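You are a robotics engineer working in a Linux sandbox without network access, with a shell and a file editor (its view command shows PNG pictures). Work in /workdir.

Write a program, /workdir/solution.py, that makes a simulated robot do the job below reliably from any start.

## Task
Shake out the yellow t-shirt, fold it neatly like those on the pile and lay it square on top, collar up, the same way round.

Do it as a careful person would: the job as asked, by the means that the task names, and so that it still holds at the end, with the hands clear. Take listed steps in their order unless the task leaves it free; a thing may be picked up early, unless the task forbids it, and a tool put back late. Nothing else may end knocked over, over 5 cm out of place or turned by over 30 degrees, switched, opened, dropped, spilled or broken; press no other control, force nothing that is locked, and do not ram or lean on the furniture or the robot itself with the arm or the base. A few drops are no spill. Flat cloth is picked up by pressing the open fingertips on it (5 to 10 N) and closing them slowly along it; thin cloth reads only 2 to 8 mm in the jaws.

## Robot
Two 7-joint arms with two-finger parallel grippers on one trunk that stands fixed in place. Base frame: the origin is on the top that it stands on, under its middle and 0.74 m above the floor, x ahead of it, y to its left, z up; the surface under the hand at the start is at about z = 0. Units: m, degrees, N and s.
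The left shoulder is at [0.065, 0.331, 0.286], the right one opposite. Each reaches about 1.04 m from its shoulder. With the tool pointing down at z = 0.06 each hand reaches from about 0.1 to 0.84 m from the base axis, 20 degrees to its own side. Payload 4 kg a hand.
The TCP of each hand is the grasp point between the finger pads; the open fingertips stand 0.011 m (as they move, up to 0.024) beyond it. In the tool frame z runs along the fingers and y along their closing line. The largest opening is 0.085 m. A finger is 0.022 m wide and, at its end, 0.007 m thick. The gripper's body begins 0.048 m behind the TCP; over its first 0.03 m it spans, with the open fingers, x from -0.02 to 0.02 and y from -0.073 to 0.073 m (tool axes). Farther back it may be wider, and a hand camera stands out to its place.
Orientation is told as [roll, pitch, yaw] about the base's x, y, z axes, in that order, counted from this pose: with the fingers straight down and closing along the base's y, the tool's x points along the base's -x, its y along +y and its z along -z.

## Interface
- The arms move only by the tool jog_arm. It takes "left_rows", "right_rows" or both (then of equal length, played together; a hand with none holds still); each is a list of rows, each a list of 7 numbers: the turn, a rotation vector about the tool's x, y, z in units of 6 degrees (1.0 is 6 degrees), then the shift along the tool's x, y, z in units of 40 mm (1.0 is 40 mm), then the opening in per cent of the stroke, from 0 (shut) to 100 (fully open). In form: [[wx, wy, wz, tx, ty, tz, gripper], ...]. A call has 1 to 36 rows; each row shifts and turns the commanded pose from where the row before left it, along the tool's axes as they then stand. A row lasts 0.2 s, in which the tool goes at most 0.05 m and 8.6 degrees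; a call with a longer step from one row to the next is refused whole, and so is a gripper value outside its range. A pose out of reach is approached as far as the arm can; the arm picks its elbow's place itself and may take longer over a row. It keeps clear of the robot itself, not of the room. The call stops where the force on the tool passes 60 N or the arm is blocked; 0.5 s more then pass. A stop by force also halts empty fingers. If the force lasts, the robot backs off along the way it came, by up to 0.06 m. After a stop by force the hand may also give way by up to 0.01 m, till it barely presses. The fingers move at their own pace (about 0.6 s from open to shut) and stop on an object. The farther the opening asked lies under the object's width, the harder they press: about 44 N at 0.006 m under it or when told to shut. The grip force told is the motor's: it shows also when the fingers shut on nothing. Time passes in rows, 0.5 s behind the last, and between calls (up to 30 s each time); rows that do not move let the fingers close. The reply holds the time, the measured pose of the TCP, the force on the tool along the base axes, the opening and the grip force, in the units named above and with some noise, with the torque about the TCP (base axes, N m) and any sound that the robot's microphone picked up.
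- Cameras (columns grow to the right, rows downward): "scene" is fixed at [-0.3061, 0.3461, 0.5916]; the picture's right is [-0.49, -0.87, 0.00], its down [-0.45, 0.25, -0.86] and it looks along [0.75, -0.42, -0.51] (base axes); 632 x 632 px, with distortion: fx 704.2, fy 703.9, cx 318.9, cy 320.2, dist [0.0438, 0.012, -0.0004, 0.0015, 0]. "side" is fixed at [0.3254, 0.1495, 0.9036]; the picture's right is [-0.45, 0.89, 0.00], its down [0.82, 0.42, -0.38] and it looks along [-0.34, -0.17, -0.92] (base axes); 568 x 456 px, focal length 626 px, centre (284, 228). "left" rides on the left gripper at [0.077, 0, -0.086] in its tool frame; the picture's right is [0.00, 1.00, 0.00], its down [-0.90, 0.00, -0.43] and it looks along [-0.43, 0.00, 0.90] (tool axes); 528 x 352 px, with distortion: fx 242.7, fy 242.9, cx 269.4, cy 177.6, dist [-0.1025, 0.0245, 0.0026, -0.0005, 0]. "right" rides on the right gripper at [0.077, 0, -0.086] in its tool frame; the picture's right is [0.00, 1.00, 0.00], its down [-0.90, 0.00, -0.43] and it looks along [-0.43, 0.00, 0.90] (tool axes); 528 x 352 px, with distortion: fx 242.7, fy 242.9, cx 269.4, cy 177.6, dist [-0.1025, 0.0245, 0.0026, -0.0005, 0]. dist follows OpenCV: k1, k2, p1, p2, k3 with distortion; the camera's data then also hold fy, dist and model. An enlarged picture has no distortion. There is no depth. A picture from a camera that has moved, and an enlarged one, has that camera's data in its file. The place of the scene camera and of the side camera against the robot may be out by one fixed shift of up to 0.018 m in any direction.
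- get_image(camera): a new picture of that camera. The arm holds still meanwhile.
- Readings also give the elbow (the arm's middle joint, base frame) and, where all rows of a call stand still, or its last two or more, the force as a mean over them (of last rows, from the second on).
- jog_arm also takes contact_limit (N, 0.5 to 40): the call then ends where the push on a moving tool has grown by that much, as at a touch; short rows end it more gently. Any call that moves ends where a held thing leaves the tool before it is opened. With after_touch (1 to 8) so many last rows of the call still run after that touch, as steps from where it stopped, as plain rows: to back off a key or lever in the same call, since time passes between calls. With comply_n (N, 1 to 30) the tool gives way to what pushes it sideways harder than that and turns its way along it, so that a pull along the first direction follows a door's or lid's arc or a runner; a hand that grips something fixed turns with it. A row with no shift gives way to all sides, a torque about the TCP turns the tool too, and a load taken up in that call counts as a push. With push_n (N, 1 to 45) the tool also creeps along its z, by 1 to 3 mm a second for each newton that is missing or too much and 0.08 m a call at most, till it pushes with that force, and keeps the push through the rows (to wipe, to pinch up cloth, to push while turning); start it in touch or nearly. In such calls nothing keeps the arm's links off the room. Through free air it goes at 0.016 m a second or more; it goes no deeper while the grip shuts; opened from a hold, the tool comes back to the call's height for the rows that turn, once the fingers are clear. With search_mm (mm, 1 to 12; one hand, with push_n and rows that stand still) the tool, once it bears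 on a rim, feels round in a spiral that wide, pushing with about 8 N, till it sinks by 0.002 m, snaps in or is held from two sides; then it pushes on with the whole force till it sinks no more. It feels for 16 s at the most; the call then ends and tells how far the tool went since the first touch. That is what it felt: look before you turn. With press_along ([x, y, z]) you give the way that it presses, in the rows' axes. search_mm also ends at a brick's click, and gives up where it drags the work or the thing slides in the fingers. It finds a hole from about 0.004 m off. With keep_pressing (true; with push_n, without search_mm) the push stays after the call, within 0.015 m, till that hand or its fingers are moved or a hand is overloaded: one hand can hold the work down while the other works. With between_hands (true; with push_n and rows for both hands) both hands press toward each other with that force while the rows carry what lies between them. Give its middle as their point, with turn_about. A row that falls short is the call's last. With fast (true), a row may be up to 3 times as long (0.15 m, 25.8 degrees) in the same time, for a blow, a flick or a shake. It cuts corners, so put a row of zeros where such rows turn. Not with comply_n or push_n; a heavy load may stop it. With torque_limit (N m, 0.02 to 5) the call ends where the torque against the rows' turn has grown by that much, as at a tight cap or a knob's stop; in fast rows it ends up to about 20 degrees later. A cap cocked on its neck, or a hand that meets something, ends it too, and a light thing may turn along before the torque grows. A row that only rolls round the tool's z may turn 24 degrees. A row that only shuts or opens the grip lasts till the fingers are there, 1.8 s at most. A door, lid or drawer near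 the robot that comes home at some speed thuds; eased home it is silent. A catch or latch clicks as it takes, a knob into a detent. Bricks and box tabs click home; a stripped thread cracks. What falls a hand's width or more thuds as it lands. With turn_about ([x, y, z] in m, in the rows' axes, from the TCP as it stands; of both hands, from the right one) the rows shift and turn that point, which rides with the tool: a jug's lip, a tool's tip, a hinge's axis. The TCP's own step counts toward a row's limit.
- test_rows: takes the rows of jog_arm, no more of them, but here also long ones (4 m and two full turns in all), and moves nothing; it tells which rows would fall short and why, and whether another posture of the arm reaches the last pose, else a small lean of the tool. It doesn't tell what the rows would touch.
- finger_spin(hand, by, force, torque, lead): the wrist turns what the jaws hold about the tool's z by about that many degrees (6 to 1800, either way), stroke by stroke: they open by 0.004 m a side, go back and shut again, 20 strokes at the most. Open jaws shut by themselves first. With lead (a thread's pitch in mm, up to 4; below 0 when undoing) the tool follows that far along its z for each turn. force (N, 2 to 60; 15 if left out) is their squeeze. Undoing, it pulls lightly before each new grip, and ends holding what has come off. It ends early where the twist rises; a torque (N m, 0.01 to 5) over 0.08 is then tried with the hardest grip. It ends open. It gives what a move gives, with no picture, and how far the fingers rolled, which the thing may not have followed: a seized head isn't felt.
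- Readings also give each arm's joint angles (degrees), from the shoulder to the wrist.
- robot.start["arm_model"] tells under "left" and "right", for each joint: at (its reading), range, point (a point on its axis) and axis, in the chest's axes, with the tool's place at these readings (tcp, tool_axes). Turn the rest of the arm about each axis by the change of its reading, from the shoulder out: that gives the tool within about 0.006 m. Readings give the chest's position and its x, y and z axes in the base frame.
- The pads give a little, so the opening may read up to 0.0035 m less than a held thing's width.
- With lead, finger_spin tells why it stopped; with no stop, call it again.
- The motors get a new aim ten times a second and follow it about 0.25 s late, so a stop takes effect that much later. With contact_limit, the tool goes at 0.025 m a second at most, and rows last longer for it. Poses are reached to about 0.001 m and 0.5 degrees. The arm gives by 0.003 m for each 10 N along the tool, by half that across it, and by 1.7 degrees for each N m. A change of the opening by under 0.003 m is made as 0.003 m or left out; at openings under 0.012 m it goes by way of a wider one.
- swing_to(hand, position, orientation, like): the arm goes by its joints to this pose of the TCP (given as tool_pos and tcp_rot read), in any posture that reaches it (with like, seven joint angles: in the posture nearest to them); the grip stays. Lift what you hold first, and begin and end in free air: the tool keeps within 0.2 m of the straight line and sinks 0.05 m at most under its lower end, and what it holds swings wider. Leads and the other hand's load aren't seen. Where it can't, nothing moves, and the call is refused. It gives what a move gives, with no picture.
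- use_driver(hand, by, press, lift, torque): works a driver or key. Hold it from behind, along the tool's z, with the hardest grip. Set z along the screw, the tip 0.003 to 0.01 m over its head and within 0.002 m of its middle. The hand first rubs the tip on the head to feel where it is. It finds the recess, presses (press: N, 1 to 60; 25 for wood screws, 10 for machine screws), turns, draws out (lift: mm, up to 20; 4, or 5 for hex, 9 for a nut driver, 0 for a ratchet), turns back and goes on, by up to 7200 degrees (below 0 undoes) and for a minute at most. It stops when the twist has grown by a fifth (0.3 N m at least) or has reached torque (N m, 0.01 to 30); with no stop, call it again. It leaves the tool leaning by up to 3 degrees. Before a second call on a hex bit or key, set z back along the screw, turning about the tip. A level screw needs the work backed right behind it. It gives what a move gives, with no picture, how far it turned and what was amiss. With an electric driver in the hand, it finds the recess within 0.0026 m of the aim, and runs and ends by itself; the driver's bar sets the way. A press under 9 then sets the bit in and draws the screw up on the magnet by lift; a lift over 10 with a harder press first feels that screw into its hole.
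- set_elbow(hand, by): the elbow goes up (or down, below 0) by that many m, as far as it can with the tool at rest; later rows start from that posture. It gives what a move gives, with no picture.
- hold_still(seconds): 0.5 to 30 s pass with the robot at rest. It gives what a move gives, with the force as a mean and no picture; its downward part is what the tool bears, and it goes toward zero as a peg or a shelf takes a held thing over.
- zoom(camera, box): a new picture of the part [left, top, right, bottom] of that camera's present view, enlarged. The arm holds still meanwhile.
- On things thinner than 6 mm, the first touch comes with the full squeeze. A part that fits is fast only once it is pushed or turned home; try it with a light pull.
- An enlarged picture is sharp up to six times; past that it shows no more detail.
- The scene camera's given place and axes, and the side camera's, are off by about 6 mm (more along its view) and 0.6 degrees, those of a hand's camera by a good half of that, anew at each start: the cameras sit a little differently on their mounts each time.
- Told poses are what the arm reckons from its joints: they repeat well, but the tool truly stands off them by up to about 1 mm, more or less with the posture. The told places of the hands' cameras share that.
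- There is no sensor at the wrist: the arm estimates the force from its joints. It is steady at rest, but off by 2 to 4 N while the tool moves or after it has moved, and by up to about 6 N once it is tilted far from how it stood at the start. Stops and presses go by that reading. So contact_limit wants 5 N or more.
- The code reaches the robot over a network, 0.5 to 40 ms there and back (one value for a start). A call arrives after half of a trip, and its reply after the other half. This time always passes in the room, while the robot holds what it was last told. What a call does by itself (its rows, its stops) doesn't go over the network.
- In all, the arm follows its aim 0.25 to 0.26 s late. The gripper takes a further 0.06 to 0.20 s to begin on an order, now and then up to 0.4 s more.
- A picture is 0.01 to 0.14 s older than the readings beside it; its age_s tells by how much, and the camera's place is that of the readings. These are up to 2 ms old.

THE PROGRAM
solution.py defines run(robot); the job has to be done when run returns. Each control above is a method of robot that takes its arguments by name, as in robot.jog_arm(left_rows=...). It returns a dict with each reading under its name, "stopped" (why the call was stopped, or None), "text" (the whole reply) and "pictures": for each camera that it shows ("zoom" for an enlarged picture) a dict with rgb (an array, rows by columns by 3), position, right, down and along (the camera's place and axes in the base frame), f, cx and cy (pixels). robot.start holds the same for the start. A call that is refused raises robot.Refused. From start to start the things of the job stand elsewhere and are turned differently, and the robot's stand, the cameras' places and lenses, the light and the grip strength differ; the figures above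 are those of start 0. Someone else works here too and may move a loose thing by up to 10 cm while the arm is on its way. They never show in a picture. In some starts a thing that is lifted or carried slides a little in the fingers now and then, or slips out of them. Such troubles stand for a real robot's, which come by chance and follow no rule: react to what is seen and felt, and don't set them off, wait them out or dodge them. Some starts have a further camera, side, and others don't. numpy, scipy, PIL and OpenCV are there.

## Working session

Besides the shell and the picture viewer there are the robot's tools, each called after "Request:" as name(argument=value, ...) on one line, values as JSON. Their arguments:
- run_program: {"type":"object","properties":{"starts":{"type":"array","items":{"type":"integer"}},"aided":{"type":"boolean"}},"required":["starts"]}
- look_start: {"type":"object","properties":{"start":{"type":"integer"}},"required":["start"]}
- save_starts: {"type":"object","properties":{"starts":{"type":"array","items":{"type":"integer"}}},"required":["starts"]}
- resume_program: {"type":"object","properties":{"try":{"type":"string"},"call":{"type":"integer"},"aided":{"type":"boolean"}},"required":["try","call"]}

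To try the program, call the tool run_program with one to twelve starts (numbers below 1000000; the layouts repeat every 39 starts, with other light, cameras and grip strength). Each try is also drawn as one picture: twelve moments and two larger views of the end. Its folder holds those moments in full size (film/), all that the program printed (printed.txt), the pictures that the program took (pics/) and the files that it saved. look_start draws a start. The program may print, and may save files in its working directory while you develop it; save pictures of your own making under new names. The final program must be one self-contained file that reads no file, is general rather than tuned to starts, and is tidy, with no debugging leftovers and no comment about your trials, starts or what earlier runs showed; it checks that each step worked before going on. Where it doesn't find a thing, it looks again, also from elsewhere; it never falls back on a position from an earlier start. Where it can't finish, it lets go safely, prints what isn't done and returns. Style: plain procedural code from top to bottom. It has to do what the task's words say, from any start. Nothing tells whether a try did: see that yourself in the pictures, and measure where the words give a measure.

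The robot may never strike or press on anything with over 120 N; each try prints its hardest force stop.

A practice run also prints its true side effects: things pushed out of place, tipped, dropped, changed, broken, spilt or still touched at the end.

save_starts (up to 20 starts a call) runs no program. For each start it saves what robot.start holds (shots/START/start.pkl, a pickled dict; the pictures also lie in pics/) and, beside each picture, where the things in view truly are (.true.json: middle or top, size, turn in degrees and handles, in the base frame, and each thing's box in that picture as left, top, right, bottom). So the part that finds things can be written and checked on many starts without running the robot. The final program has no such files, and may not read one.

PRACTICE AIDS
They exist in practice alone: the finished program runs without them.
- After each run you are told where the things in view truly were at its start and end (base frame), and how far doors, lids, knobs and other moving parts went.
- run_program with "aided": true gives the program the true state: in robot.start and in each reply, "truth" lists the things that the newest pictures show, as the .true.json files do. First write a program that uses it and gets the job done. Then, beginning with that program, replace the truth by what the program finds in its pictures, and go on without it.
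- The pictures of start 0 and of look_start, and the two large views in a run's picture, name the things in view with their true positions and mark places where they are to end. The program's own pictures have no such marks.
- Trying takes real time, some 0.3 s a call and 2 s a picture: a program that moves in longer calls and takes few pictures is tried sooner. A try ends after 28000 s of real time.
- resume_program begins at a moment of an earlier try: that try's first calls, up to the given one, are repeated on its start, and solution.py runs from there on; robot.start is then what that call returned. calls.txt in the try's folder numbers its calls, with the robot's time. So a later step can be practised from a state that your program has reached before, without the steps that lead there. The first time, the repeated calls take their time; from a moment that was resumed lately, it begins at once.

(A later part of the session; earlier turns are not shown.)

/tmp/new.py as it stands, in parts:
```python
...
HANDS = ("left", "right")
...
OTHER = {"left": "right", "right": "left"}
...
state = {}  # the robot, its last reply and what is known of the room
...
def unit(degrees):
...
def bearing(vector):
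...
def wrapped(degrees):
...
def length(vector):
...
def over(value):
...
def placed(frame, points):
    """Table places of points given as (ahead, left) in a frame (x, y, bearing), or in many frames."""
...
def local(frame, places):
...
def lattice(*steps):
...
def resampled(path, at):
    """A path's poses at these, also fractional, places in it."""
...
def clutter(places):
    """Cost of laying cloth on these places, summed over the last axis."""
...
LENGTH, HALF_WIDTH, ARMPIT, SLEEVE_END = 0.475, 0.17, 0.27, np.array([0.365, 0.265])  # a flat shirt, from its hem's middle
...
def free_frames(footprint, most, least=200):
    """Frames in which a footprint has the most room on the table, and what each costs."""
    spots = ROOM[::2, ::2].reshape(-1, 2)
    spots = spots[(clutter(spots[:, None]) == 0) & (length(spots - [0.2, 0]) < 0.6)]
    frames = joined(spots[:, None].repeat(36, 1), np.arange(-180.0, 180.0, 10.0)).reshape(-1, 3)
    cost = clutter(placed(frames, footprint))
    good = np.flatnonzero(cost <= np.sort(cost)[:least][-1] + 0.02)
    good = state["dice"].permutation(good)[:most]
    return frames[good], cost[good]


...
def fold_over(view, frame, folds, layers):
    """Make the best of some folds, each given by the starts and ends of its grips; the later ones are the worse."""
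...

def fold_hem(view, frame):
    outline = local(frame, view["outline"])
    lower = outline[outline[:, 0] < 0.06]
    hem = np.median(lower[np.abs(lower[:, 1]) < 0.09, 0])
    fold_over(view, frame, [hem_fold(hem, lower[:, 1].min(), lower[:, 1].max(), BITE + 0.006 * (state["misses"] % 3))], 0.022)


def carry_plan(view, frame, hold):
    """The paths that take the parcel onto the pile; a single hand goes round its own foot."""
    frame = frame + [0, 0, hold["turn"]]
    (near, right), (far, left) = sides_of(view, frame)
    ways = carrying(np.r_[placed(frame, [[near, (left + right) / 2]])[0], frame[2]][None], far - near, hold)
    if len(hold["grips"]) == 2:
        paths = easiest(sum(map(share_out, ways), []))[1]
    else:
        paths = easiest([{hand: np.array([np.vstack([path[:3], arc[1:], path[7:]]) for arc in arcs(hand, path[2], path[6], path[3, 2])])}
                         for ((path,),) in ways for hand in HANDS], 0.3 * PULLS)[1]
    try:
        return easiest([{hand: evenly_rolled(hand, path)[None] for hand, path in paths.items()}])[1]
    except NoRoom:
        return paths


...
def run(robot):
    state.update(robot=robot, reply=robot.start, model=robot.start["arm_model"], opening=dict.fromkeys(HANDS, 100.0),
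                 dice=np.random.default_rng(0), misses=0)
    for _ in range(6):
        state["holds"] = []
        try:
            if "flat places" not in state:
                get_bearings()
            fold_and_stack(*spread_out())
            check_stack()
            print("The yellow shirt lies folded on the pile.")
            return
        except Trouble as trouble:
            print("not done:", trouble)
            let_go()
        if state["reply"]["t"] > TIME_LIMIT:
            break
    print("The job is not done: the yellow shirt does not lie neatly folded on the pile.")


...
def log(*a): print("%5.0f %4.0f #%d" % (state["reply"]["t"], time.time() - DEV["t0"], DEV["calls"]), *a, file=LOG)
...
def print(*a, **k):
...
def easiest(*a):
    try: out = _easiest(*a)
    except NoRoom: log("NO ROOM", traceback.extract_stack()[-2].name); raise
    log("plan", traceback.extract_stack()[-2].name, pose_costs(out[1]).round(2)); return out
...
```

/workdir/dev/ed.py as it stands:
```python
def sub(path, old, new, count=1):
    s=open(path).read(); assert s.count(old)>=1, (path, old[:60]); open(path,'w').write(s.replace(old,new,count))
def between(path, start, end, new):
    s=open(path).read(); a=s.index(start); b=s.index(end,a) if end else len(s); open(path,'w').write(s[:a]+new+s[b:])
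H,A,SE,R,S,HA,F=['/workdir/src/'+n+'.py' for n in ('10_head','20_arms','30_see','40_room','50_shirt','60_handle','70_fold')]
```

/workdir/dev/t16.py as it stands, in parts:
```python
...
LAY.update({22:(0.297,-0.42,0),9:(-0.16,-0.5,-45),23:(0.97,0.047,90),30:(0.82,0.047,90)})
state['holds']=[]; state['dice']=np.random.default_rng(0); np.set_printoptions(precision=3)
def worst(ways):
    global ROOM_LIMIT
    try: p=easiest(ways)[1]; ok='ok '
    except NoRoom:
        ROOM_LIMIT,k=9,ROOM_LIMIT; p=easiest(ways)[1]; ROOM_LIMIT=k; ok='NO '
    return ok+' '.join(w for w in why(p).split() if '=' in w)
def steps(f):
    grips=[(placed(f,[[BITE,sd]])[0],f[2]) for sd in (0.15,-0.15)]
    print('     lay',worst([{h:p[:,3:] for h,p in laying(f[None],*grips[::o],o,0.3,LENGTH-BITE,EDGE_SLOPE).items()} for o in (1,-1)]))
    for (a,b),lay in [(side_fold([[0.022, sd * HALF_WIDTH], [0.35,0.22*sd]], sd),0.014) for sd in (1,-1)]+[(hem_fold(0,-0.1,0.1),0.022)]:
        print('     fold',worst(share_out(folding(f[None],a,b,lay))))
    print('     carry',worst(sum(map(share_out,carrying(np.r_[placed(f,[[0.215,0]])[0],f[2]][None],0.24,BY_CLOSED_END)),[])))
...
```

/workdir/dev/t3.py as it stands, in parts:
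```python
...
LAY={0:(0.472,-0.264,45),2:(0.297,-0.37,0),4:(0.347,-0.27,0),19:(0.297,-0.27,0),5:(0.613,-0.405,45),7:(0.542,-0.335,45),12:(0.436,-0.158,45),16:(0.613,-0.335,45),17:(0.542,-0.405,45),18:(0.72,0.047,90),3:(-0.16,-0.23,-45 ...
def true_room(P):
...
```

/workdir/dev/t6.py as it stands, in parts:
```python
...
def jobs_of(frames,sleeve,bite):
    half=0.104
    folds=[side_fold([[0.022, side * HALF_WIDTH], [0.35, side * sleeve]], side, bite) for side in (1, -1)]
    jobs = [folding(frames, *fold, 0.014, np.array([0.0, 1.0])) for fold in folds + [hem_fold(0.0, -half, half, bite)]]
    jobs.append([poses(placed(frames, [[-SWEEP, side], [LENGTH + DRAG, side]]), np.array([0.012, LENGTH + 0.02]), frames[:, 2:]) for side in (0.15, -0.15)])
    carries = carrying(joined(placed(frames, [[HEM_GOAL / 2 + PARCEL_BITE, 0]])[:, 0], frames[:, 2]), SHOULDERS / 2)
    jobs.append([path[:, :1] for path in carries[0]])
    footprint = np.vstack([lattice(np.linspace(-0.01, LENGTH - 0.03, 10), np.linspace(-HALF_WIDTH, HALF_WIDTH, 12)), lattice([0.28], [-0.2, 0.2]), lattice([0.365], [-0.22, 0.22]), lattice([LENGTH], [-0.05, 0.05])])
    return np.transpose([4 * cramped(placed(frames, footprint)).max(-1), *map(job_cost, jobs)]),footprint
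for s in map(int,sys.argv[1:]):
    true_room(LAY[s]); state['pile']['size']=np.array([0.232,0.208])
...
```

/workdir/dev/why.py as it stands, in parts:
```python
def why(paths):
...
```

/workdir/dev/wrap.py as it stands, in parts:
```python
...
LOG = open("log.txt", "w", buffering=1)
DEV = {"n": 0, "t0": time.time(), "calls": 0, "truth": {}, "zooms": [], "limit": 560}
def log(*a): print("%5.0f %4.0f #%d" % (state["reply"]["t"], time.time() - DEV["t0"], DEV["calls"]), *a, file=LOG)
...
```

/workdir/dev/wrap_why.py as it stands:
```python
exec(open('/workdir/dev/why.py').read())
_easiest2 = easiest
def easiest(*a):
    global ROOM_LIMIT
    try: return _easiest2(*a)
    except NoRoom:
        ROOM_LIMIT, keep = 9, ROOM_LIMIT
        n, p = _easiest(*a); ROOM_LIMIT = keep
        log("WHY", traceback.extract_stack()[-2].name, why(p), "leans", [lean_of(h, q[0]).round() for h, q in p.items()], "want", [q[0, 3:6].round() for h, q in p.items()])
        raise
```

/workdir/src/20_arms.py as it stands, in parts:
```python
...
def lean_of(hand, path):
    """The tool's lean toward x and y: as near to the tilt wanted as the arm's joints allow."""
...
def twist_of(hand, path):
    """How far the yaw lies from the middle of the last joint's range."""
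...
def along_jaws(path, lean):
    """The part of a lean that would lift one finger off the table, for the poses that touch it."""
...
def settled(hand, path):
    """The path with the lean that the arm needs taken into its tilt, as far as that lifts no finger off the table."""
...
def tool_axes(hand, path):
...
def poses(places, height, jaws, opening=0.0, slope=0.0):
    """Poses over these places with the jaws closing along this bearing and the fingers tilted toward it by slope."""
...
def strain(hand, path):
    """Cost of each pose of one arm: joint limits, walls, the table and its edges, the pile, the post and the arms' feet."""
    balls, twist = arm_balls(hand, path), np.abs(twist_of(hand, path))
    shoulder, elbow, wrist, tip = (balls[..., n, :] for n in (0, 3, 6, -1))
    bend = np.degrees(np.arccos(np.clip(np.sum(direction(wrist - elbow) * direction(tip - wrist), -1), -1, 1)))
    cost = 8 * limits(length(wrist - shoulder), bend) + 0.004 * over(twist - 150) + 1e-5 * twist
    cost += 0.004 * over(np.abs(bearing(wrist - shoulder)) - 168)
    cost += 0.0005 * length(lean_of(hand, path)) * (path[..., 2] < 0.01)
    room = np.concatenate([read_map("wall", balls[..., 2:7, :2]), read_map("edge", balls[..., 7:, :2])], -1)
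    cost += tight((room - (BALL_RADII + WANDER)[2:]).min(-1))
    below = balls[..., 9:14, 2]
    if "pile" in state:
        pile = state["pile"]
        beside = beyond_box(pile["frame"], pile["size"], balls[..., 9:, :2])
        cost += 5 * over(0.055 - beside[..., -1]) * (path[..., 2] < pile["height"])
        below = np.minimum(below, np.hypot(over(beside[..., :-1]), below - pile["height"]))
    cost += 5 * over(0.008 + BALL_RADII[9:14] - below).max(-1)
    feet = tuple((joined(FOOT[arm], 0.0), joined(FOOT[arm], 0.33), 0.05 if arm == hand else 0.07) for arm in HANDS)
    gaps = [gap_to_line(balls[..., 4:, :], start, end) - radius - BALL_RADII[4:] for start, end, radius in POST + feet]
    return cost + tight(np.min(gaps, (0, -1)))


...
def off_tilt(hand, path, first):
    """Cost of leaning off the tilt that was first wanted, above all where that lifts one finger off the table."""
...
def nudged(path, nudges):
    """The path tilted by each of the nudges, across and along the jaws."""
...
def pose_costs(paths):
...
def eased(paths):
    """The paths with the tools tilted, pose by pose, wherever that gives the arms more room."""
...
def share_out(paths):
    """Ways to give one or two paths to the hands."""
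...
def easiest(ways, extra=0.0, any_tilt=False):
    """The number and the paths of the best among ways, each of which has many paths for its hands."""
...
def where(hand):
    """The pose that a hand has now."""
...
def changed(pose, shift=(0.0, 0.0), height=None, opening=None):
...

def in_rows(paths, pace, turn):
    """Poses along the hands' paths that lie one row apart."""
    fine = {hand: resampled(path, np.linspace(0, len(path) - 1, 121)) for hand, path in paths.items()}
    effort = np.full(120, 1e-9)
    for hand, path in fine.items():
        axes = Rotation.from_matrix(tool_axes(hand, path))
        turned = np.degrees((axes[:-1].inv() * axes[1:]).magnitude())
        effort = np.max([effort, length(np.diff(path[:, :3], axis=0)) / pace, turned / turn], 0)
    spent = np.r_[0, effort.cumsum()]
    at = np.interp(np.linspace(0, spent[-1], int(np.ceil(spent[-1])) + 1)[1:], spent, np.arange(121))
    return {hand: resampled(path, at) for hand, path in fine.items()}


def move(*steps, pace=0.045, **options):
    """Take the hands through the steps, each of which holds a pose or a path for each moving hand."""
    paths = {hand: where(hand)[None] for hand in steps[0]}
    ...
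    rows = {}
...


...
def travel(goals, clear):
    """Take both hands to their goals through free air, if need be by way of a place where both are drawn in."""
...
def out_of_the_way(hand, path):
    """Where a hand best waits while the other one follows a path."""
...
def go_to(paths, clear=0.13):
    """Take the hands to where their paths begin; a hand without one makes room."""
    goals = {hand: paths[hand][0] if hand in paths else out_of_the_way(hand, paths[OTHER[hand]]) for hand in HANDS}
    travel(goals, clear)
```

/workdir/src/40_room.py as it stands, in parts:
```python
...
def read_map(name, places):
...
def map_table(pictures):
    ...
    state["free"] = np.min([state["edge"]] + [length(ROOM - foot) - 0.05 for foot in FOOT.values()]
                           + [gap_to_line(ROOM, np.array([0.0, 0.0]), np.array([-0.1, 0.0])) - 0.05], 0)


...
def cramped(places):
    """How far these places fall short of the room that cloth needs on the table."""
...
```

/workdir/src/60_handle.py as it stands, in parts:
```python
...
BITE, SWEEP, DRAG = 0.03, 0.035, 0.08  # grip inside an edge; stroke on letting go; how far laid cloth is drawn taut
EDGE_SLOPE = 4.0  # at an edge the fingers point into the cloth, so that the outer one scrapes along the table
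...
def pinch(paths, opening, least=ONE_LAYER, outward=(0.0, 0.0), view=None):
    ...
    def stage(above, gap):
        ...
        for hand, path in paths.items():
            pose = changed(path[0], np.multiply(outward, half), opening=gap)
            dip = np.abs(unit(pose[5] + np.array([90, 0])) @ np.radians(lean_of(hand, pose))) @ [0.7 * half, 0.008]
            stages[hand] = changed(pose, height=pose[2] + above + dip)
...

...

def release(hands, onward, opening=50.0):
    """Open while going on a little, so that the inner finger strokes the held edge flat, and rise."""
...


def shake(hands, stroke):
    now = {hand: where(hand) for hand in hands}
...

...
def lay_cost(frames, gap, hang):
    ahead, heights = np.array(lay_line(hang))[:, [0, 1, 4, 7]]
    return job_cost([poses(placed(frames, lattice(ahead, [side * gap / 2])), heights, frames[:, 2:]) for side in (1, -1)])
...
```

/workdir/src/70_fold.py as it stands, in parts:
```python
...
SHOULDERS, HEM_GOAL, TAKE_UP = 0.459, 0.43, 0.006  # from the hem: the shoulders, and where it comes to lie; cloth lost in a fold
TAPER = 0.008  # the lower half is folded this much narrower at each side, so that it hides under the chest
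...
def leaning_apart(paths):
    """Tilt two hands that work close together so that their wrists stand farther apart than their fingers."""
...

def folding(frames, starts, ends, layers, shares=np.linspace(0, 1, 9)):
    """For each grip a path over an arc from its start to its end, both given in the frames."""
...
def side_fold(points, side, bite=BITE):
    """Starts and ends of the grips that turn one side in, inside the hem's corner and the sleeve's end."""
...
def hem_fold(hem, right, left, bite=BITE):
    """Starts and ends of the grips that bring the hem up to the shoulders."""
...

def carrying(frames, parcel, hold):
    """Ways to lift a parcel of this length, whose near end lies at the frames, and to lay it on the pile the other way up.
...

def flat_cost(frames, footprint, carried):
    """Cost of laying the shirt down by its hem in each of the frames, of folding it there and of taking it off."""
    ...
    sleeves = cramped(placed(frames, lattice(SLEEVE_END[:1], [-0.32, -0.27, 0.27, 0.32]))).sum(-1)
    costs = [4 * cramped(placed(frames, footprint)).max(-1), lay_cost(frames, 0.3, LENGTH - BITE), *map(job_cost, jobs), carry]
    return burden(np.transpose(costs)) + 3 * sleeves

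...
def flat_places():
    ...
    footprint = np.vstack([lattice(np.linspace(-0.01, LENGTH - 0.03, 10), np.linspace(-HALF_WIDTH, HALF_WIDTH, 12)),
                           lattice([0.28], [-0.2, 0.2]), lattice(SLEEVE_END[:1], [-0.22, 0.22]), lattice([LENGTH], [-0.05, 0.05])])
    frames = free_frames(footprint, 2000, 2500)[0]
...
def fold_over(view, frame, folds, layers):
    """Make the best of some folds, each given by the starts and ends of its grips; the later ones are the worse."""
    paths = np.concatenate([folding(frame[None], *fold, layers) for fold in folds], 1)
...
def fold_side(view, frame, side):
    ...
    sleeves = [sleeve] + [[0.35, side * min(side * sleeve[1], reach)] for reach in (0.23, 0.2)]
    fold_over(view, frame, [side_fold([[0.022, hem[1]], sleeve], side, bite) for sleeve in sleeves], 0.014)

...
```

```bash
cd /workdir; cat > /tmp/e.py <<'EOF'
exec(open('/workdir/dev/ed.py').read())
between(A,'def eased(','def share_out(','''def eased(paths):
    """The paths with the tools tilted, pose by pose, wherever that gives the arms more room there or halfway to the next."""
    first, paths = paths, dict(paths)
    for hand in list(paths) * 12:
        tried = nudged(paths[hand], lattice([0, -3, 3], [0, -3, 3]))
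        beside = {arm: np.array([np.vstack([path[:1], path[:-1]]), np.vstack([path[1:], path[-1:]])])[:, None] for arm, path in paths.items()}
        poses_tried = {**paths, hand: tried}
        cost = pose_costs(poses_tried) + off_tilt(hand, tried, first[hand])
        cost += pose_costs({arm: (poses_tried[arm] + beside[arm]) / 2 for arm in paths}).sum(0) / 2
        cost += 1e-5 * np.sum(length(tried[..., 3:5] - beside[hand][..., 3:5]) ** 2, 0)
        paths[hand] = tried[cost.argmin(0), np.arange(tried.shape[1])]
    return paths


''')
EOF
python3 /tmp/e.py; sed -i 's/    return ok+. .\.join(w for w in why(p)/    c=pose_costs({h:resampled(q,np.arange(2*len(q)-1)\/2) for h,q in p.items()}); ok+="%.3f@%.1f "%(c.max(),c.argmax()\/2)\n&/' dev/t16.py; cat > dev/t19.py <<'EOF'
exec(open("/workdir/dev/t16.py").read().rsplit("if __name__",1)[0])
for s,f in ((0,[0.114,0.25,-63]),(0,[0.12,0.26,-56]),(12,[0.468,0.192,-155.6]),(12,[0.465,0.2,-156]),(12,[0.465,0.21,-153])):
    true_room(LAY[s]); state['pile']['size']=np.array([0.232,0.208]); f=np.array(f,float); print(s,f); steps(f)
EOF
python3 dev/t19.py
```

```text
0 [  0.114   0.25  -63.   ]
     lay NO 0.087@5.0 r.post[5]=0.09
     fold ok 0.012@0.0 
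     fold ok 0.057@0.0 l.twist[8]=0.02 l.post[0]=0.03
     fold ok 0.050@0.0 l.lean[0]=0.03
     carry ok 0.028@0.0 
0 [  0.12   0.26 -56.  ]
     lay ok 0.017@7.0 
     fold ok 0.017@0.0 
     fold ok 0.028@0.0 l.twist[8]=0.02
     fold NO 0.143@0.5 l.post[0]=0.06 l.lean[0]=0.03
     carry ok 0.030@0.0 
12 [   0.468    0.192 -155.6  ]
     lay ok 0.011@1.0 
     fold ok 0.006@0.0 
     fold NO 0.178@0.5 l.lean[0]=0.03
     fold NO 0.073@8.0 l.post[8]=0.07
     carry ok 0.019@0.0 
12 [   0.465    0.2   -156.   ]
     lay ok 0.010@1.0 
     fold ok 0.006@0.0 
     fold NO 0.179@0.5 l.lean[0]=0.03
     fold ok 0.055@8.0 l.post[8]=0.04
     carry ok 0.020@0.0 
12 [   0.465    0.21  -153.   ]
     lay ok 0.010@1.0 
     fold ok 0.005@0.0 
     fold NO 0.155@0.5 l.lean[0]=0.03
     fold NO 0.098@8.0 l.post[8]=0.08
     carry ok 0.019@0.0 
```

```bash
cd /workdir; cat > dev/t19.py <<'EOF'
exec(open("/workdir/dev/t16.py").read().rsplit("if __name__",1)[0])
ROOM_LIMIT=9
for s,f,fold in ((0,[0.12,0.26,-56],hem_fold(0,-0.1,0.1)),(12,[0.465,0.2,-156],side_fold([[0.022,-HALF_WIDTH],[0.35,-0.22]],-1))):
    true_room(LAY[s]); state['pile']['size']=np.array([0.232,0.208]); f=np.array(f,float); print(s,f)
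    P=easiest(share_out(folding(f[None],*fold,0.014)))[1]; P={h:resampled(q,np.arange(2*len(q)-1)/2)[:6] for h,q in P.items()}; print(why(P))
    for h,p in P.items(): print(h); print(np.c_[p[:,:6],lean_of(h,p),twist_of(h,p),strain(h,p)].round(2))
EOF
python3 dev/t19.py
```

```text
Traceback (most recent call last):
  File "/workdir/dev/t19.py", line 3, in <module>
    for s,f,fold in ((0,[0.12,0.26,-56],hem_fold(0,-0.1,0.1)),(12,[0.465,0.2,-156],side_fold([[0.022,-HALF_WIDTH],[0.35,-0.22]],-1))):
                                                                                   ~~~~~~~~~^^^^^^^^^^^^^^^^^^^^^^^^^^^^^^^^^^^^^^^
  File "/workdir/src/70_fold.py", line 34, in side_fold
    hinges = state["pile"]["size"][1] / 2 + TAKE_UP - np.array([TAPER, 0])
             ~~~~~^^^^^^^^
KeyError: 'pile'
```

```bash
cd /workdir; sed -i 's/^ROOM_LIMIT=9/ROOM_LIMIT=9; true_room(LAY[0])/' dev/t19.py; python3 dev/t19.py
```

```text
0 [  0.12   0.26 -56.  ]
l.post[1]=0.13 l.lean[0]=0.03 l@[0.07 0.19] r@[0.2  0.28]
left
[[  0.07   0.19   0.    53.56  20.44 214.    52.94  26.25 117.91   0.09]
 [  0.08   0.19   0.03  34.11  14.15 214.    33.01  22.67 116.6    0.13]
 [  0.08   0.18   0.06  14.67   7.86 214.    13.24  17.3  115.39   0.01]
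 [  0.09   0.16   0.08  12.81   5.66 214.    11.61  11.52 112.47   0.  ]
 [  0.1    0.15   0.11  10.94   3.46 214.    10.52   5.19 110.12   0.  ]
 [  0.12   0.12   0.13  11.99   1.   214.    11.99   1.   107.38   0.  ]]
right
[[   0.2     0.28    0.     -8.54  -10.59 -146.     -8.54  -10.59  -43.11    0.02]
 [   0.2     0.27    0.03   -7.87   -6.21 -146.     -7.87   -6.21  -42.63    0.01]
 [   0.21    0.27    0.06   -7.2    -1.84 -146.     -7.2    -1.84  -42.15    0.01]
 [   0.22    0.25    0.08   -6.5    -2.88 -146.     -6.5    -2.88  -40.73    0.  ]
 [   0.23    0.23    0.11   -5.8    -3.91 -146.     -5.8    -3.91  -39.24    0.  ]
 [   0.25    0.21    0.13   -5.1    -4.95 -146.     -5.1    -4.95  -36.9     0.  ]]
12 [   0.465    0.2   -156.   ]
l.post[1]=0.17 l.lean[0]=0.03 l@[0.07 0.23] r@[0.39 0.32]
left
[[  0.07   0.23   0.    50.48  11.53 204.    48.82  32.12 109.38   0.04]
 [  0.07   0.23   0.01  26.93  13.28 204.    25.49  29.02 108.8    0.17]
 [  0.07   0.23   0.03   3.37  15.02 204.     2.23  26.36 108.26   0.01]
 [  0.07   0.22   0.04   3.72  14.77 204.     2.56  24.01 106.86   0.01]
 [  0.08   0.21   0.05   4.06  14.51 204.     2.92  22.28 105.66   0.01]
 [  0.08   0.2    0.06   3.45  12.51 204.     2.33  18.99 104.14   0.01]]
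right
[[  0.39   0.32   0.     6.16  -1.63  24.     6.21  -1.54 140.81   0.01]
 [  0.39   0.32   0.01   4.53  -0.97  24.     4.55  -0.93 140.9    0.01]
 [  0.39   0.32   0.01   2.9   -0.31  24.     2.9   -0.31 140.99   0.01]
 [  0.39   0.31   0.02   2.01   0.92  24.     2.01   0.92 141.26   0.01]
 [  0.39   0.31   0.03   1.12   2.15  24.     1.12   2.15 141.52   0.01]
 [  0.4    0.3    0.03   0.83   5.06  24.     0.83   5.06 141.93   0.01]]
```

```bash
cd /workdir; cat > /tmp/e.py <<'EOF'
exec(open('/workdir/dev/ed.py').read())
between(A,'def settled(','def tool_axes(','''def settled(hand, path):
    """The path with the lean that the arm needs taken into its tilt, as far as that lifts no finger off the table."""
    path = np.array(path)
    for _ in range(4):
        forced = lean_of(hand, path) - path[..., 3:5]
        path[..., 3:5] += (forced - along_jaws(path, forced)) * (length(along_jaws(path, forced)) < 2 * length(forced - along_jaws(path, forced)) + 1e-9)[..., None]
    return path


''')
EOF
python3 - <<'EOF'
import numpy as np
# how the iteration converges for a needed radial lean at angle a to the jaws
for a in (10,20,30,45,60):
    r=np.array([np.cos(np.radians(a)),np.sin(np.radians(a))]); t=np.zeros(2); out=[]
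    for _ in range(4):
        f=max(20-t@r,0)*r; t[1]+=f[1]; out.append((round(t[1]),round(max(20-t@r,0)*r[0])))
    print(a,out)
EOF
```

```text
10 [(3, 19), (7, 19), (10, 18), (13, 17)]
20 [(7, 17), (13, 15), (18, 13), (23, 11)]
30 [(10, 13), (18, 10), (23, 7), (27, 5)]
45 [(14, 7), (21, 4), (25, 2), (27, 1)]
60 [(17, 3), (22, 1), (23, 0), (23, 0)]
```

```bash
cd /workdir; cat > /tmp/e.py <<'EOF'
exec(open('/workdir/dev/ed.py').read())
sub(A,'''    cost += 0.0005 * length(lean_of(hand, path)) * (path[..., 2] < 0.01)
''','''    lean = length(lean_of(hand, path))
    cost += (0.0005 * lean + 0.03 * over(lean - 33)) * (path[..., 2] < 0.01)
''')
sub(HA,'[:, [0, 1, 4, 7]]','[:, [0, 1, 4, 5, 7]]')
sub(HA,'''            pose = changed(path[0], np.multiply(outward, half), opening=gap)
''','''            jaws = unit(path[0, 5] + 90)
            pose = changed(path[0], half * (jaws @ outward) * jaws, opening=gap)
''')
between(F,'def folding(','def flat_cost(','''def folding(frames, starts, ends, turns, layers, shares=np.linspace(0, 1, 9)):
    """For each grip a path over an arc from its start to its end, both given in the frames, with its jaws turned so far."""
    paths = []
    for start, end, turn in zip(starts, ends, turns):
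        places = placed(frames, start + (1 - np.cos(np.pi * shares))[:, None] / 2 * (end - start))
        heights = 0.4 * length(end - start) * np.sin(np.pi * shares) + layers * shares
        paths.append(poses(places, heights, frames[:, 2:] + bearing(end - start) + turn, 0.0, EDGE_SLOPE * (1 - shares)))
    return leaning_apart(paths)


def side_fold(points, side, bite=BITE, turn=0):
    """Starts, ends and turns of the grips that fold one side in, inside the hem's corner and the sleeve's end."""
    starts = np.array(points) - [0, side * bite]
    hinges = state["pile"]["size"][1] / 2 + TAKE_UP - np.array([TAPER, 0])
    return starts, np.c_[starts[:, 0], 2 * side * hinges - starts[:, 1]], (0, turn)


def hem_fold(hem, right, left, bite=BITE):
    """Starts, ends and turns of the grips that bring the hem up to the shoulders."""
    starts = np.array([[hem + bite, left - 0.025], [hem + bite, right + 0.025]])
    return starts, starts * [-1, 1] + [hem + HEM_GOAL, 0], (0, 0)


'''+open(F).read().split('def carrying(')[1].split('def flat_cost(')[0].join(['def carrying(','']))
sub(F,'''    """Make the best of some folds, each given by the starts and ends of its grips; the later ones are the worse."""''','''    """Make the best of some folds; the later ones are the worse."""''')
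sub(F,'''[side_fold([[0.022, hem[1]], sleeve], side, bite) for sleeve in sleeves]''','''[side_fold([[0.022, hem[1]], sleeve], side, bite, turn) for turn in (0, 90) for sleeve in sleeves]''')
EOF
python3 /tmp/e.py; sed -i 's/for (a,b),lay in/for fold,lay in/; s/folding(f\[None\],a,b,lay)/folding(f[None],*fold,lay)/; s/\[(side_fold(\[\[0.022, sd \* HALF_WIDTH\], \[0.35,0.22\*sd\]\], sd),0.014) for sd in (1,-1)\]/[(side_fold([[0.022, sd * HALF_WIDTH], [0.35,0.22*sd]], sd,BITE,t),0.014) for sd in (1,-1) for t in (0,90)]/' dev/t16.py; python3 dev/t16.py 0 > /tmp/a.txt 2>&1 & python3 dev/t16.py 12 > /tmp/b.txt 2>&1; wait; cat /tmp/a.txt /tmp/b.txt
```

```text
0 34 s
  frame [  0.177   0.243 -54.645] 3.59 cramped 0.023
     lay ok 0.013@7.0 
     fold ok 0.021@0.0 
     fold ok 0.022@0.0 
     fold ok 0.014@0.0 
     fold ok 0.014@0.0 
     fold ok 0.027@0.0 
     carry ok 0.029@0.0 
  frame [ 0.121 -0.237 58.665] 4.01 cramped 0.010
     lay NO 0.089@5.0 l.post[5]=0.09 r.pile[6]=0.03
     fold NO 0.059@0.0 r.twist[8]=0.02 r.post[0]=0.03
     fold ok 0.030@0.0 
     fold ok 0.009@0.0 
     fold ok 0.008@0.0 
     fold ok 0.035@0.0 r.lean[0]=0.02
     carry NO 0.102@2.0 l.twist[2]=0.09
12 32 s
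  frame [ -0.054   0.367 -32.928] 6.33 cramped 0.000
     lay ok 0.071@5.5 
     fold ok 0.023@0.0 
     fold ok 0.027@0.0 
     fold ok 0.017@0.0 
     fold ok 0.015@0.0 
     fold NO 0.290@2.5 l.feet[3]=0.20 l.lean[0]=0.02 r.twist[8]=0.08 r.post[2]=0.06 r.feet[2]=0.07
     carry NO 0.159@0.0 l.post[0]=0.02 clash[0]=0.11
  frame [ -0.072   0.333 -29.161] 6.56 cramped 0.000
     lay ok 0.034@6.0 r.feet[6]=0.02
     fold ok 0.024@0.0 
     fold ok 0.025@0.0 
     fold ok 0.012@0.0 
     fold ok 0.013@0.0 
     fold NO 0.395@2.5 l.feet[3]=0.31 l.lean[0]=0.02 r.twist[8]=0.10 r.feet[1]=0.02
     carry NO 0.145@0.0 l.post[0]=0.05 clash[0]=0.05
```

```bash
cd /workdir; cat > /tmp/e.py <<'EOF'
exec(open('/workdir/dev/ed.py').read())
sub(F,'''    costs = [4 * cramped(placed(frames, footprint)).max(-1), lay_cost(frames, 0.3, LENGTH - BITE), *map(job_cost, jobs), carry]
''','''    body = placed(frames, footprint)
    crowding = (3 * cramped(body) + 10 * over(-read_map("free", body))).max(-1)
    costs = [crowding, lay_cost(frames, 0.3, LENGTH - BITE), *map(job_cost, jobs), carry]
''')
EOF
python3 /tmp/e.py;  python3 dev/t16.py 0 7 > /tmp/a.txt 2>&1 & python3 dev/t16.py 12 17 > /tmp/b.txt 2>&1; wait; cat /tmp/a.txt /tmp/b.txt | grep -v "ok 0.0[0-3]"
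```

```text
0 33 s
  frame [  0.173   0.238 -53.903] 2.94 cramped 0.025
  frame [ 0.142 -0.245 58.241] 3.63 cramped 0.027
     lay NO 0.073@6.0 r.wall[1]=0.04 r.pile[6]=0.07
     fold ok 0.047@0.0 l.pile[1]=0.04 r.pile[0]=0.02
     fold ok 0.052@0.0 l.pile[1]=0.04 r.pile[0]=0.02
     carry NO 0.108@2.0 l.twist[2]=0.10
7 32 s
  frame [   0.516    0.089 -142.022] 0.86 cramped 0.000
  frame [  0.473  -0.191 132.277] 0.91 cramped 0.000
12 33 s
  frame [ 0.142 -0.225 72.112] 7.78 cramped 0.065
     lay NO 0.132@5.0 l.post[5]=0.13 r.pile[6]=0.06
     fold NO 0.100@8.0 l.twist[0]=0.04 r.twist[8]=0.09
     fold NO 0.099@8.0 r.twist[8]=0.09
     fold ok 0.050@0.0 l.pile[0]=0.04
     carry ok 0.062@2.0 l.twist[2]=0.05
  frame [  0.093   0.277 -58.766] 8.31 cramped 0.048
     fold NO 0.108@0.0 l.post[0]=0.06 l.lean[0]=0.02 r.pile[8]=0.08
17 30 s
  frame [  0.489  -0.233 134.02 ] 1.25 cramped 0.000
  frame [   0.554   -0.031 -149.895] 2.63 cramped 0.007
```

```bash
cd /workdir; sed -i 's/gap_to_line(ROOM, np.array(\[0.0, 0.0\]), np.array(\[-0.1, 0.0\]))/gap_to_line(ROOM, np.array([-0.015, 0.0]), np.array([-0.1, 0.0]))/' src/40_room.py dev/t3.py; grep -c "0.015, 0.0\]" src/40_room.py dev/t3.py; sed -i 's/lattice(\[LENGTH\], \[-0.05, 0.05\])\])/lattice([LENGTH - 0.01], [-0.05, 0.05])])/' src/70_fold.py;  python3 dev/t16.py 0  > /tmp/a.txt 2>&1 & python3 dev/t16.py 12  > /tmp/b.txt 2>&1; wait; cat /tmp/a.txt /tmp/b.txt | grep -v "ok 0.0[0-3]"; cat > dev/t19.py <<'EOF'
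exec(open("/workdir/dev/t16.py").read().rsplit("if __name__",1)[0])
true_room(LAY[12]); state['pile']['size']=np.array([0.232,0.208])
footprint = np.vstack([lattice(np.linspace(-0.01, LENGTH - 0.03, 10), np.linspace(-HALF_WIDTH, HALF_WIDTH, 12)), lattice([0.28], [-0.2, 0.2]), lattice(SLEEVE_END[:1], [-0.22, 0.22]), lattice([LENGTH-0.01], [-0.05, 0.05])])
F=np.array([0.465,0.2,-156])+lattice(*[np.arange(-3,4)]*3)*[0.008,0.01,2]; c=2*flat_cost(F,footprint,True)
_b=burden
def burden(x): print(x); return _b(x)
for n in c.argsort()[:2]: print(F[n],c[n]); flat_cost(F[[n]],footprint,True)
burden=_b; steps(F[c.argmin()])
EOF
python3 dev/t19.py
```

```text
src/40_room.py:1
dev/t3.py:1
0 32 s
  frame [  0.184   0.236 -55.062] 2.86 cramped 0.032
  frame [  0.176   0.237 -61.171] 3.61 cramped 0.033
12 31 s
  frame [ 0.13  -0.227 71.766] 6.99 cramped 0.059
     lay NO 0.141@5.0 l.post[5]=0.14
     fold NO 0.099@0.0 l.twist[0]=0.05 r.twist[8]=0.07 r.post[0]=0.02
     fold NO 0.080@8.0 r.twist[8]=0.07
     carry ok 0.058@2.0 l.twist[2]=0.05
  frame [   0.455    0.219 -151.399] 7.10 cramped 0.009
     fold NO 0.153@0.0 r.post[0]=0.07 r.feet[0]=0.12
     fold NO 0.113@8.0 l.post[8]=0.10
[   0.457    0.23  -150.   ] 7.386146147383666
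[[0.014 0.162 0.031 0.164 0.144 0.029]]
[   0.457    0.21  -152.   ] 7.408857563678852
[[0.038 0.143 0.027 0.157 0.165 0.021]]
     lay ok 0.011@7.0 
     fold ok 0.005@0.0 
     fold ok 0.006@8.0 
     fold NO 0.147@0.0 r.post[0]=0.12 r.feet[0]=0.11
     fold ok 0.033@0.0 
     fold ok 0.022@8.0 
     carry ok 0.020@0.0 
```

```bash
cd /workdir; cat > /tmp/e.py <<'EOF'
exec(open('/workdir/dev/ed.py').read())
sub(F,'''    body = placed(frames, footprint)
    crowding = (3 * cramped(body) + 10 * over(-read_map("free", body))).max(-1)
    costs = [crowding, lay_cost''','''    short = cramped(placed(frames, footprint)).max(-1)
    costs = [3 * short + 12 * over(short - 0.022), lay_cost''')
EOF
python3 /tmp/e.py; python3 dev/t16.py 0 7 18 > /tmp/a.txt 2>&1 & python3 dev/t16.py 12 17 27 > /tmp/b.txt 2>&1; wait; cat /tmp/a.txt /tmp/b.txt | grep -v "ok 0.0[0-3]"
```

```text
0 29 s
  frame [  0.172   0.241 -58.803] 3.55 cramped 0.029
  frame [ 0.118 -0.239 57.168] 3.75 cramped 0.008
     lay NO 0.083@5.0 l.post[5]=0.08
     fold NO 0.057@0.0 r.post[0]=0.03
     carry NO 0.105@2.0 l.twist[2]=0.09
7 32 s
  frame [   0.5      0.111 -141.41 ] 0.96 cramped 0.000
  frame [  0.495  -0.139 140.2  ] 0.98 cramped 0.000
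18 31 s
  frame [  0.414   0.251 -93.984] 0.42 cramped 0.000
     fold NO 0.077@0.0 r.pile[0]=0.06
  frame [  0.353   0.26  -89.73 ] 0.52 cramped 0.000
12 32 s
  frame [   0.454    0.213 -151.577] 7.41 cramped 0.012
     fold NO 0.127@0.0 r.post[0]=0.07 r.feet[0]=0.10
     fold NO 0.124@8.0 l.post[8]=0.11
  frame [   0.457    0.237 -148.248] 7.62 cramped 0.002
     fold NO 0.127@0.0 r.post[0]=0.05 r.feet[0]=0.10
17 32 s
  frame [   0.54    -0.008 -146.228] 2.07 cramped 0.000
  frame [   0.549   -0.042 -150.545] 2.21 cramped 0.012
27 31 s
  frame [   0.522    0.115 -142.579] 2.27 cramped 0.000
     lay NO 0.225@0.5 r.wall[2]=0.03
     carry NO 0.253@4.5 l.twist[0]=0.11 r.wall[4]=0.09 clash[0]=0.06
  frame [  0.446  -0.219 100.67 ] 2.31 cramped 0.000
     carry NO 0.303@4.0 l.post[8]=0.06 r.twist[6]=0.06 r.post[4]=0.29
```

```bash
cd /workdir; cat > /tmp/e.py <<'EOF'
exec(open('/workdir/dev/ed.py').read())
sub(A,'''    for hand in list(paths) * 12:
        tried = nudged(paths[hand], lattice([0, -3, 3], [0, -3, 3]))
''','''    for step, hand in product((4, 14, 4, 9, 4, 6, 3, 3, 3, 2, 2, 2), paths):
        tried = nudged(paths[hand], step * lattice([0, -1, 1], [0, -1, 1]))
''')
EOF
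python3 /tmp/e.py; cat > dev/t19.py <<'EOF'
exec(open("/workdir/dev/t16.py").read().rsplit("if __name__",1)[0])
for s,f in ((0,[0.172,0.241,-58.8]),(12,[0.454,0.213,-151.6]),(12,[0.457,0.237,-148.2]),(12,[0.457,0.23,-150]),(27,[0.522,0.115,-142.6]),(18,[0.414,0.251,-94])):
    true_room(LAY[s]); state['pile']['size']=np.array([0.232,0.208]); f=np.array(f,float); print(s,f); steps(f)
EOF
python3 dev/t19.py | grep -v "ok 0.0[0-3]"
```

```text
0 [  0.172   0.241 -58.8  ]
12 [   0.454    0.213 -151.6  ]
     fold NO 0.125@0.0 r.post[0]=0.08 r.feet[0]=0.10
     fold NO 0.096@8.0 l.post[8]=0.08
12 [   0.457    0.237 -148.2  ]
     fold NO 0.113@0.0 r.post[0]=0.09 r.feet[0]=0.08
     fold NO 0.090@8.0 l.post[8]=0.08
12 [   0.457    0.23  -150.   ]
     fold NO 0.141@0.0 r.post[0]=0.11 r.feet[0]=0.10
     fold NO 0.067@8.0 l.post[8]=0.06
27 [   0.522    0.115 -142.6  ]
     lay NO 0.231@0.5 r.wall[1]=0.12
     carry NO 0.174@3.5 l.post[8]=0.06 r.twist[6]=0.06 r.wall[4]=0.04 r.feet[3]=0.07
18 [  0.414   0.251 -94.   ]
     fold NO 0.078@0.0 r.pile[0]=0.06
```

```bash
cd /workdir; cat > /tmp/e.py <<'EOF'
exec(open('/workdir/dev/ed.py').read())
sub(F,'''*map(job_cost, jobs), carry]
    return burden(np.transpose(costs)) + 3 * sleeves''','''*map(job_cost, jobs)]
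    return burden(np.transpose(costs)) + burden(carry[:, None]) + 3 * sleeves''')
sub(F,'''def hem_fold(hem, right, left, bite=BITE):''','''def hem_fold(hem, right, left, bite=BITE, inset=0.025):''')
sub(F,'''[[hem + bite, left - 0.025], [hem + bite, right + 0.025]]''','''[[hem + bite, left - inset], [hem + bite, right + inset]]''')
between(F,'def fold_hem(','def carry_plan(','''def fold_hem(view, frame):
    outline, bite = local(frame, view["outline"]), BITE + 0.006 * (state["misses"] % 3)
    lower = outline[outline[:, 0] < 0.06]
    hem = np.median(lower[np.abs(lower[:, 1]) < 0.09, 0])
    fold_over(view, frame, [hem_fold(hem, lower[:, 1].min(), lower[:, 1].max(), bite, inset) for inset in (0.025, 0.014)], 0.022)


''')
# places from which the next hold had no room are shunned
sub(HA,'''    cost = clutter(placed(frames, footprint))
''','''    cost = clutter(placed(frames, footprint))
    for frame in state["dead ends"]:
        cost += 0.1 * (length((frames - frame)[:, :2]) < 0.12) * (np.abs(wrapped(frames[:, 2] - frame[2])) < 35)
''')
sub(HA,'''        except NoRoom:
            continue
''','''        except NoRoom:
            state["dead ends"].append(state["laid"])
''')
sub(F,'''dice=np.random.default_rng(0), misses=0)
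''','''dice=np.random.default_rng(0), misses=0)
    state["dead ends"] = []
''')
EOF
python3 /tmp/e.py; sed -i "s/^state\['holds'\]=\[\];/state['holds']=[]; state['dead ends']=[];/" dev/t16.py dev/t13.py; cat src/*.py dev/wrap.py dev/wrap_why.py | sed 's/"limit": 560/"limit": 500/' > /tmp/new.py
cat > dev/mocks.sh <<'EOF'
#!/bin/bash
# mocks.sh STARTS... : two at a time, short summary
printf "%s\n" "$@" | SOL=/tmp/new.py xargs -P 2 -I{} sh -c 'python3 /workdir/dev/mock.py {} > /tmp/mock_{}.txt 2>&1'
for s in "$@"; do d=/tmp/mock_start$s; echo $s $(grep -E "DONE|WHY|CRASH|PRINT" $d/log.txt | awk '{print $4 $5}' | sed 's/DONElay_in_line/L/;s/DONElay_by_tips/T/;s/DONElay_by_hem/H/;s/DONEfold_side/s/;s/DONEfold_hem/h/;s/DONEstack/K/;s/WHYlay_by_tips/(t)/;s/WHYlay_by_hem/(h)/;s/WHYfold_over/(f)/;s/WHYcarry_plan/(c)/;s/CRASH.*/!/;s/PRINTThe/./;s/PRINTtrying/?/' | tr -d '\n') $(grep -c "MOCK" /tmp/mock_$s.txt) $(grep -E "CRASH" /tmp/mock_$s.txt | grep -v "too long") $(tail -1 /tmp/mock_$s.txt); done
EOF
chmod +x dev/mocks.sh; timeout 570 dev/mocks.sh 0 12 23 9 3 27
```

```text
0 LL(t)LT(t)(t)TH! 4 CRASH TypeError("easiest() got an unexpected keyword argument 'any_tilt'") sim time 287 holding 102 real 110
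12 LL(t)L(t)L(t)L(t)LTT(h)! 7 sim time 502 holding 142 real 147
23 LLTTH! 0 CRASH TypeError("easiest() got an unexpected keyword argument 'any_tilt'") sim time 215 holding 83 real 65
9 LLTTH! 0 CRASH TypeError("easiest() got an unexpected keyword argument 'any_tilt'") sim time 252 holding 83 real 62
3 LLTTH! 1 CRASH TypeError("easiest() got an unexpected keyword argument 'any_tilt'") sim time 272 holding 92 real 62
27 LL(t)LTTH! 5 CRASH TypeError("easiest() got an unexpected keyword argument 'any_tilt'") sim time 376 holding 95 real 76
```

```bash
cd /workdir; sed -i 's/^def easiest(\*a):/def easiest(*a, **k):/; s/out = _easiest(\*a)/out = _easiest(*a, **k)/' dev/wrap.py; sed -i 's/^def easiest(\*a):/def easiest(*a, **k):/; s/return _easiest2(\*a)/return _easiest2(*a, **k)/; s/why(p), "leans"/why({h: resampled(q, np.arange(2 * len(q) - 1) \/ 2) for h, q in p.items()}), "leans"/' dev/wrap_why.py; for s in 0 12 27; do grep -E "WHY" /tmp/mock_start$s/log.txt | cut -c1-200; cat /tmp/mock_$s.txt | grep MOCK | cut -c1-120; done;  cat src/*.py dev/wrap.py dev/wrap_why.py | sed 's/"limit": 560/"limit": 700/' > /tmp/new.py; timeout 570 dev/mocks.sh 0 12 23 27
```

```text
  114   59 #49 WHY lay_by_tips l@[0.38 0.12] r@[ 0.72 -0.17] leans [array([0., 0.]), array([0., 0.])] want [array([  0.,   0., 143.]), array([   0.,    0., -218.])]
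  187   83 #82 WHY lay_by_tips l.post[6]=0.07 l@[0.23 0.28] r@[ 0.26 -0.23] leans [array([-10.,  10.]), array([-8.,  4.])] want [array([-10.,  10., 137.]), array([  -4.,    6., -209.])]
  187   97 #82 WHY lay_by_tips l.post[6]=0.02 l@[0.23 0.28] r@[ 0.26 -0.23] leans [array([-10.,  10.]), array([-8.,  4.])] want [array([-10.,  10., 137.]), array([  -4.,    6., -209.])]
MOCK wall/post 164.89999999999998 right 0.522 0.008 [ 0.02 -0.13  0.06]
MOCK wall/post 167.79999999999998 right 0.561 -0.004 [-0.01 -0.11  0.03]
MOCK wall/post 169.89999999999998 right 0.569 -0.02 [-0.04 -0.1   0.15]
MOCK wall/post 274.09999999999985 left 0.206 0.005 [0.05 0.1  0.21]
  122   58 #55 WHY lay_by_tips l.twist[8]=0.11 l@[-0.21  0.22] r@[0.23 0.15] leans [array([0., 0.]), array([0., 0.])] want [array([  0.,   0., 170.]), array([   0.,    0., -193.])]
  176   77 #74 WHY lay_by_tips l.twist[8]=0.11 l.wall[10]=0.02 l@[-0.16  0.2 ] r@[0.28 0.13] leans [array([0., 0.]), array([0., 0.])] want [array([  0.,   0., 173.]), array([   0.,    0., -192.])]
  220   94 #89 WHY lay_by_tips l.twist[8]=0.09 l@[0.38 0.19] r@[ 0.72 -0.09] leans [array([0., 0.]), array([0., 0.])] want [array([  0.,   0., 144.]), array([   0.,    0., -217.])]
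  253  112 #102 WHY lay_by_tips l.twist[1]=0.03 l.feet[2]=0.12 l@[0.27 0.28] r@[ 0.61 -0.  ] leans [array([-5.,  4.]), array([0., 0.])] want [array([ -5.,   4., 323.]), array([  0.,   0., -42.])]
  472  140 #181 WHY lay_by_hem l.twist[10]=0.06 l@[-0.1   0.31] r.post[0]=0.14 r.lean[0]=0.02 r@[0.05 0.06] leans [array([ 17., -12.]), array([ 15., -30.])] want [array([  8., -13., 120.]), array([ 15
MOCK wall/post 389.0999999999998 left 0.011 0.275 [0.11 0.56 0.3 ]
MOCK wall/post 403.1999999999998 left 0.005 0.285 [0.27 0.44 0.23]
MOCK wall/post 407.29999999999984 right 0.33 -0.017 [-0.1   0.37  0.11]
MOCK wall/post 409.99999999999983 right 0.338 -0.022 [-0.1   0.37  0.07]
MOCK arms 422.19999999999976 -0.032 [0.01 0.47 0.48] [0.25 0.07 0.48] (np.int64(4), np.int64(14)) [-124.  -34.   -0.   9
MOCK wall/post 434.2999999999997 left 0.013 0.278 [0.16 0.57 0.03]
MOCK wall/post 441.39999999999975 left 0.005 0.28 [0.17 0.57 0.15]
  136   55 #53 WHY lay_by_tips l.post[8]=0.05 l@[0.47 0.17] r.twist[10]=0.06 r.wall[4]=0.03 r@[ 0.19 -0.17] leans [array([0., 0.]), array([-5., -6.])] want [array([ 0.,  0., 54.]), array([  -5.,   -6.
MOCK wall/post 30 right 0.014 0.108 [ 0.12 -0.12  0.44]
MOCK wall/post 46.9 right 0.14 -0.009 [-0.17  0.04  0.41]
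MOCK wall/post 171.7 right 0.065 0.014 [-0.03 -0.18  0.24]
MOCK wall/post 244.79999999999993 right 0.013 0.136 [ 0.07 -0.16  0.35]
MOCK wall/post 368.1999999999999 right 0.144 -0.005 [-0.09  0.06  0.38]
0 LL(t)LT(t)(t)THsshK. 4 sim time 384 holding 130 real 111
12 LL(t)L(t)L(t)L(t)LTT(h)THss! 13 sim time 702 holding 182 real 152
23 LLTTHssh(c)KPRINTnotLLLLTTT(t)TT! 0 CRASH AssertionError(array([ 0.115, -1.476, -0.132, 0.136, -0.007, 0.739, 61.12 ])) sim time 658 holding 281 real 148
27 LL(t)LTTHssh(c)KPRINTnotLLLT! 10 sim time 701 holding 217 real 114
```

```bash
cd /workdir; tail -32 /tmp/mock_start23/log.txt | grep -v "^    " | cut -c1-200 | tail -22
```

```text
  File "/workdir/solution.py", line 1560, in w
  File "/workdir/solution.py", line 1197, in lay_by_tips
  File "/workdir/solution.py", line 1560, in w
  File "/workdir/solution.py", line 1012, in pinch
  File "/workdir/solution.py", line 501, in go_to
  File "/workdir/solution.py", line 485, in travel
  File "/workdir/solution.py", line 1602, in move
  File "/workdir/solution.py", line 399, in move
  File "/workdir/solution.py", line 337, in command
  File "/workdir/solution.py", line 1545, in call
  File "/workdir/dev/mock.py", line 43, in jog_arm
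AssertionError: [ 0.115 -1.476 -0.132  0.136 -0.007  0.739 61.12 ]

  658  148 #307 TRUTH {'name': 'yellow t-shirt', 'own_corners': [[0.501, 0.077, 0.0], [0.501, 0.077, 0.0], [0.501, 0.077, 0.0], [0.501, 0.077, 0.0]], 'neck': [np.float64(0.501), np.float64(0.077), 0],
  658  148 #307 END
```

```bash
cd /workdir; cat > /tmp/e.py <<'EOF'
exec(open('/workdir/dev/ed.py').read())
between(A,'def in_rows(','def move(','''def in_rows(paths, pace, turn):
    """Poses along the hands' paths that lie one row apart."""
    shares, effort = np.linspace(0, 1, 801), 1e-9
    for hand, path in paths.items():
        fine = resampled(path, shares * (len(path) - 1))
        axes = Rotation.from_matrix(tool_axes(hand, fine))
        turned = np.degrees((axes[:-1].inv() * axes[1:]).magnitude())
        effort = np.maximum(effort, np.maximum(length(np.diff(fine[:, :3], axis=0)) / pace, turned / turn))
    spent = np.r_[0, effort.cumsum()]
    at = np.interp(np.linspace(0, spent[-1], int(np.ceil(spent[-1])) + 1)[1:], spent, shares)
    return {hand: resampled(path, at * (len(path) - 1)) for hand, path in paths.items()}


''')
sub(A,'''    goals = {hand: paths[hand][0] if hand in paths else out_of_the_way(hand, paths[OTHER[hand]]) for hand in HANDS}
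    travel(goals, clear)''','''    firsts = eased({hand: path[:1] for hand, path in paths.items()})
    travel({hand: firsts[hand][0] if hand in paths else out_of_the_way(hand, paths[OTHER[hand]]) for hand in HANDS}, clear)''')
between(HA,'def release(','def shake(','''def release(hands, onward):
    """Open while going on a little, so that the inner finger strokes the held edge flat, and rise."""
    stages = np.c_[np.outer([0.05, 0.25, 0.5, 0.75, 1, 1], onward), [0, 0, 0, 0, 0, 0.1], np.zeros((6, 3)), [25, 50, 50, 50, 50, 50]]
    paths = eased({hand: where(hand) + stages for hand in hands})
    move(*[{hand: path[n] for hand, path in paths.items()} for n in range(6)])


''')
EOF
python3 /tmp/e.py; grep -n "release(" src/*.py; cat dev/tops.py | head -30; ls runs/023_start94
```

```text
src/60_handle.py:40:def release(hands, onward):
src/60_handle.py:114:    release([hand], -SWEEP * unit(frame[2]))
src/60_handle.py:184:    release(HANDS, -SWEEP * unit(frame[2]))
src/70_fold.py:104:    release(HANDS, SWEEP * onward)
src/70_fold.py:178:    release(paths, -0.002 * unit(state["pile"]["frame"][2] + hold["turn"]))
# all top views of the stacked shirt of some runs in the true pile frame: python3 dev/tops.py out run_dirs...
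import sys,glob,pickle,os
sys.argv, args = sys.argv[:1], sys.argv[1:]
exec(open('/workdir/dev/views.py').read().split('if __name__')[0])
tiles=[]
for r in args[1:]:
    for f in sorted(glob.glob(r+'/view*.pkl')):
        d=load_view(f)
        if d['height']<0.04: continue
        t=d['truth'].get('folded red t-shirt'); fr=np.r_[t['centre'][:2],t['yaw']+90] if t else d['pile']['frame']
        pl=np.ascontiguousarray(grid([*fr[:2],fr[2]-90],0.16,0.001)[::-1]); im=np.ascontiguousarray(top_view(d['pictures'],pl,0.072)[0])
        im=cv2.convertScaleAbs(im,alpha=190/np.percentile(im.max(-1),95))
        cv2.rectangle(im,(160-107,160-122),(160+107,160+122),(255,255,255),1); cv2.putText(im,r.split('/')[-1].replace('start','')+' v'+f[-6:-4],(4,16),0,0.55,(255,255,255),2); tiles.append(im)
n=min(6,len(tiles))
while len(tiles)%n: tiles.append(tiles[0]*0)
cv2.imwrite(args[0],np.vstack([np.hstack(tiles[i:i+n]) for i in range(0,len(tiles),n)])[...,::-1])
calls.txt
film
film.png
log.txt
pics
printed.txt
solution.py
view01.pkl
view02.pkl
view03.pkl
view04.pkl
view05.pkl
view06.pkl
view07.pkl
view08.pkl
view09.pkl
view10.pkl
```

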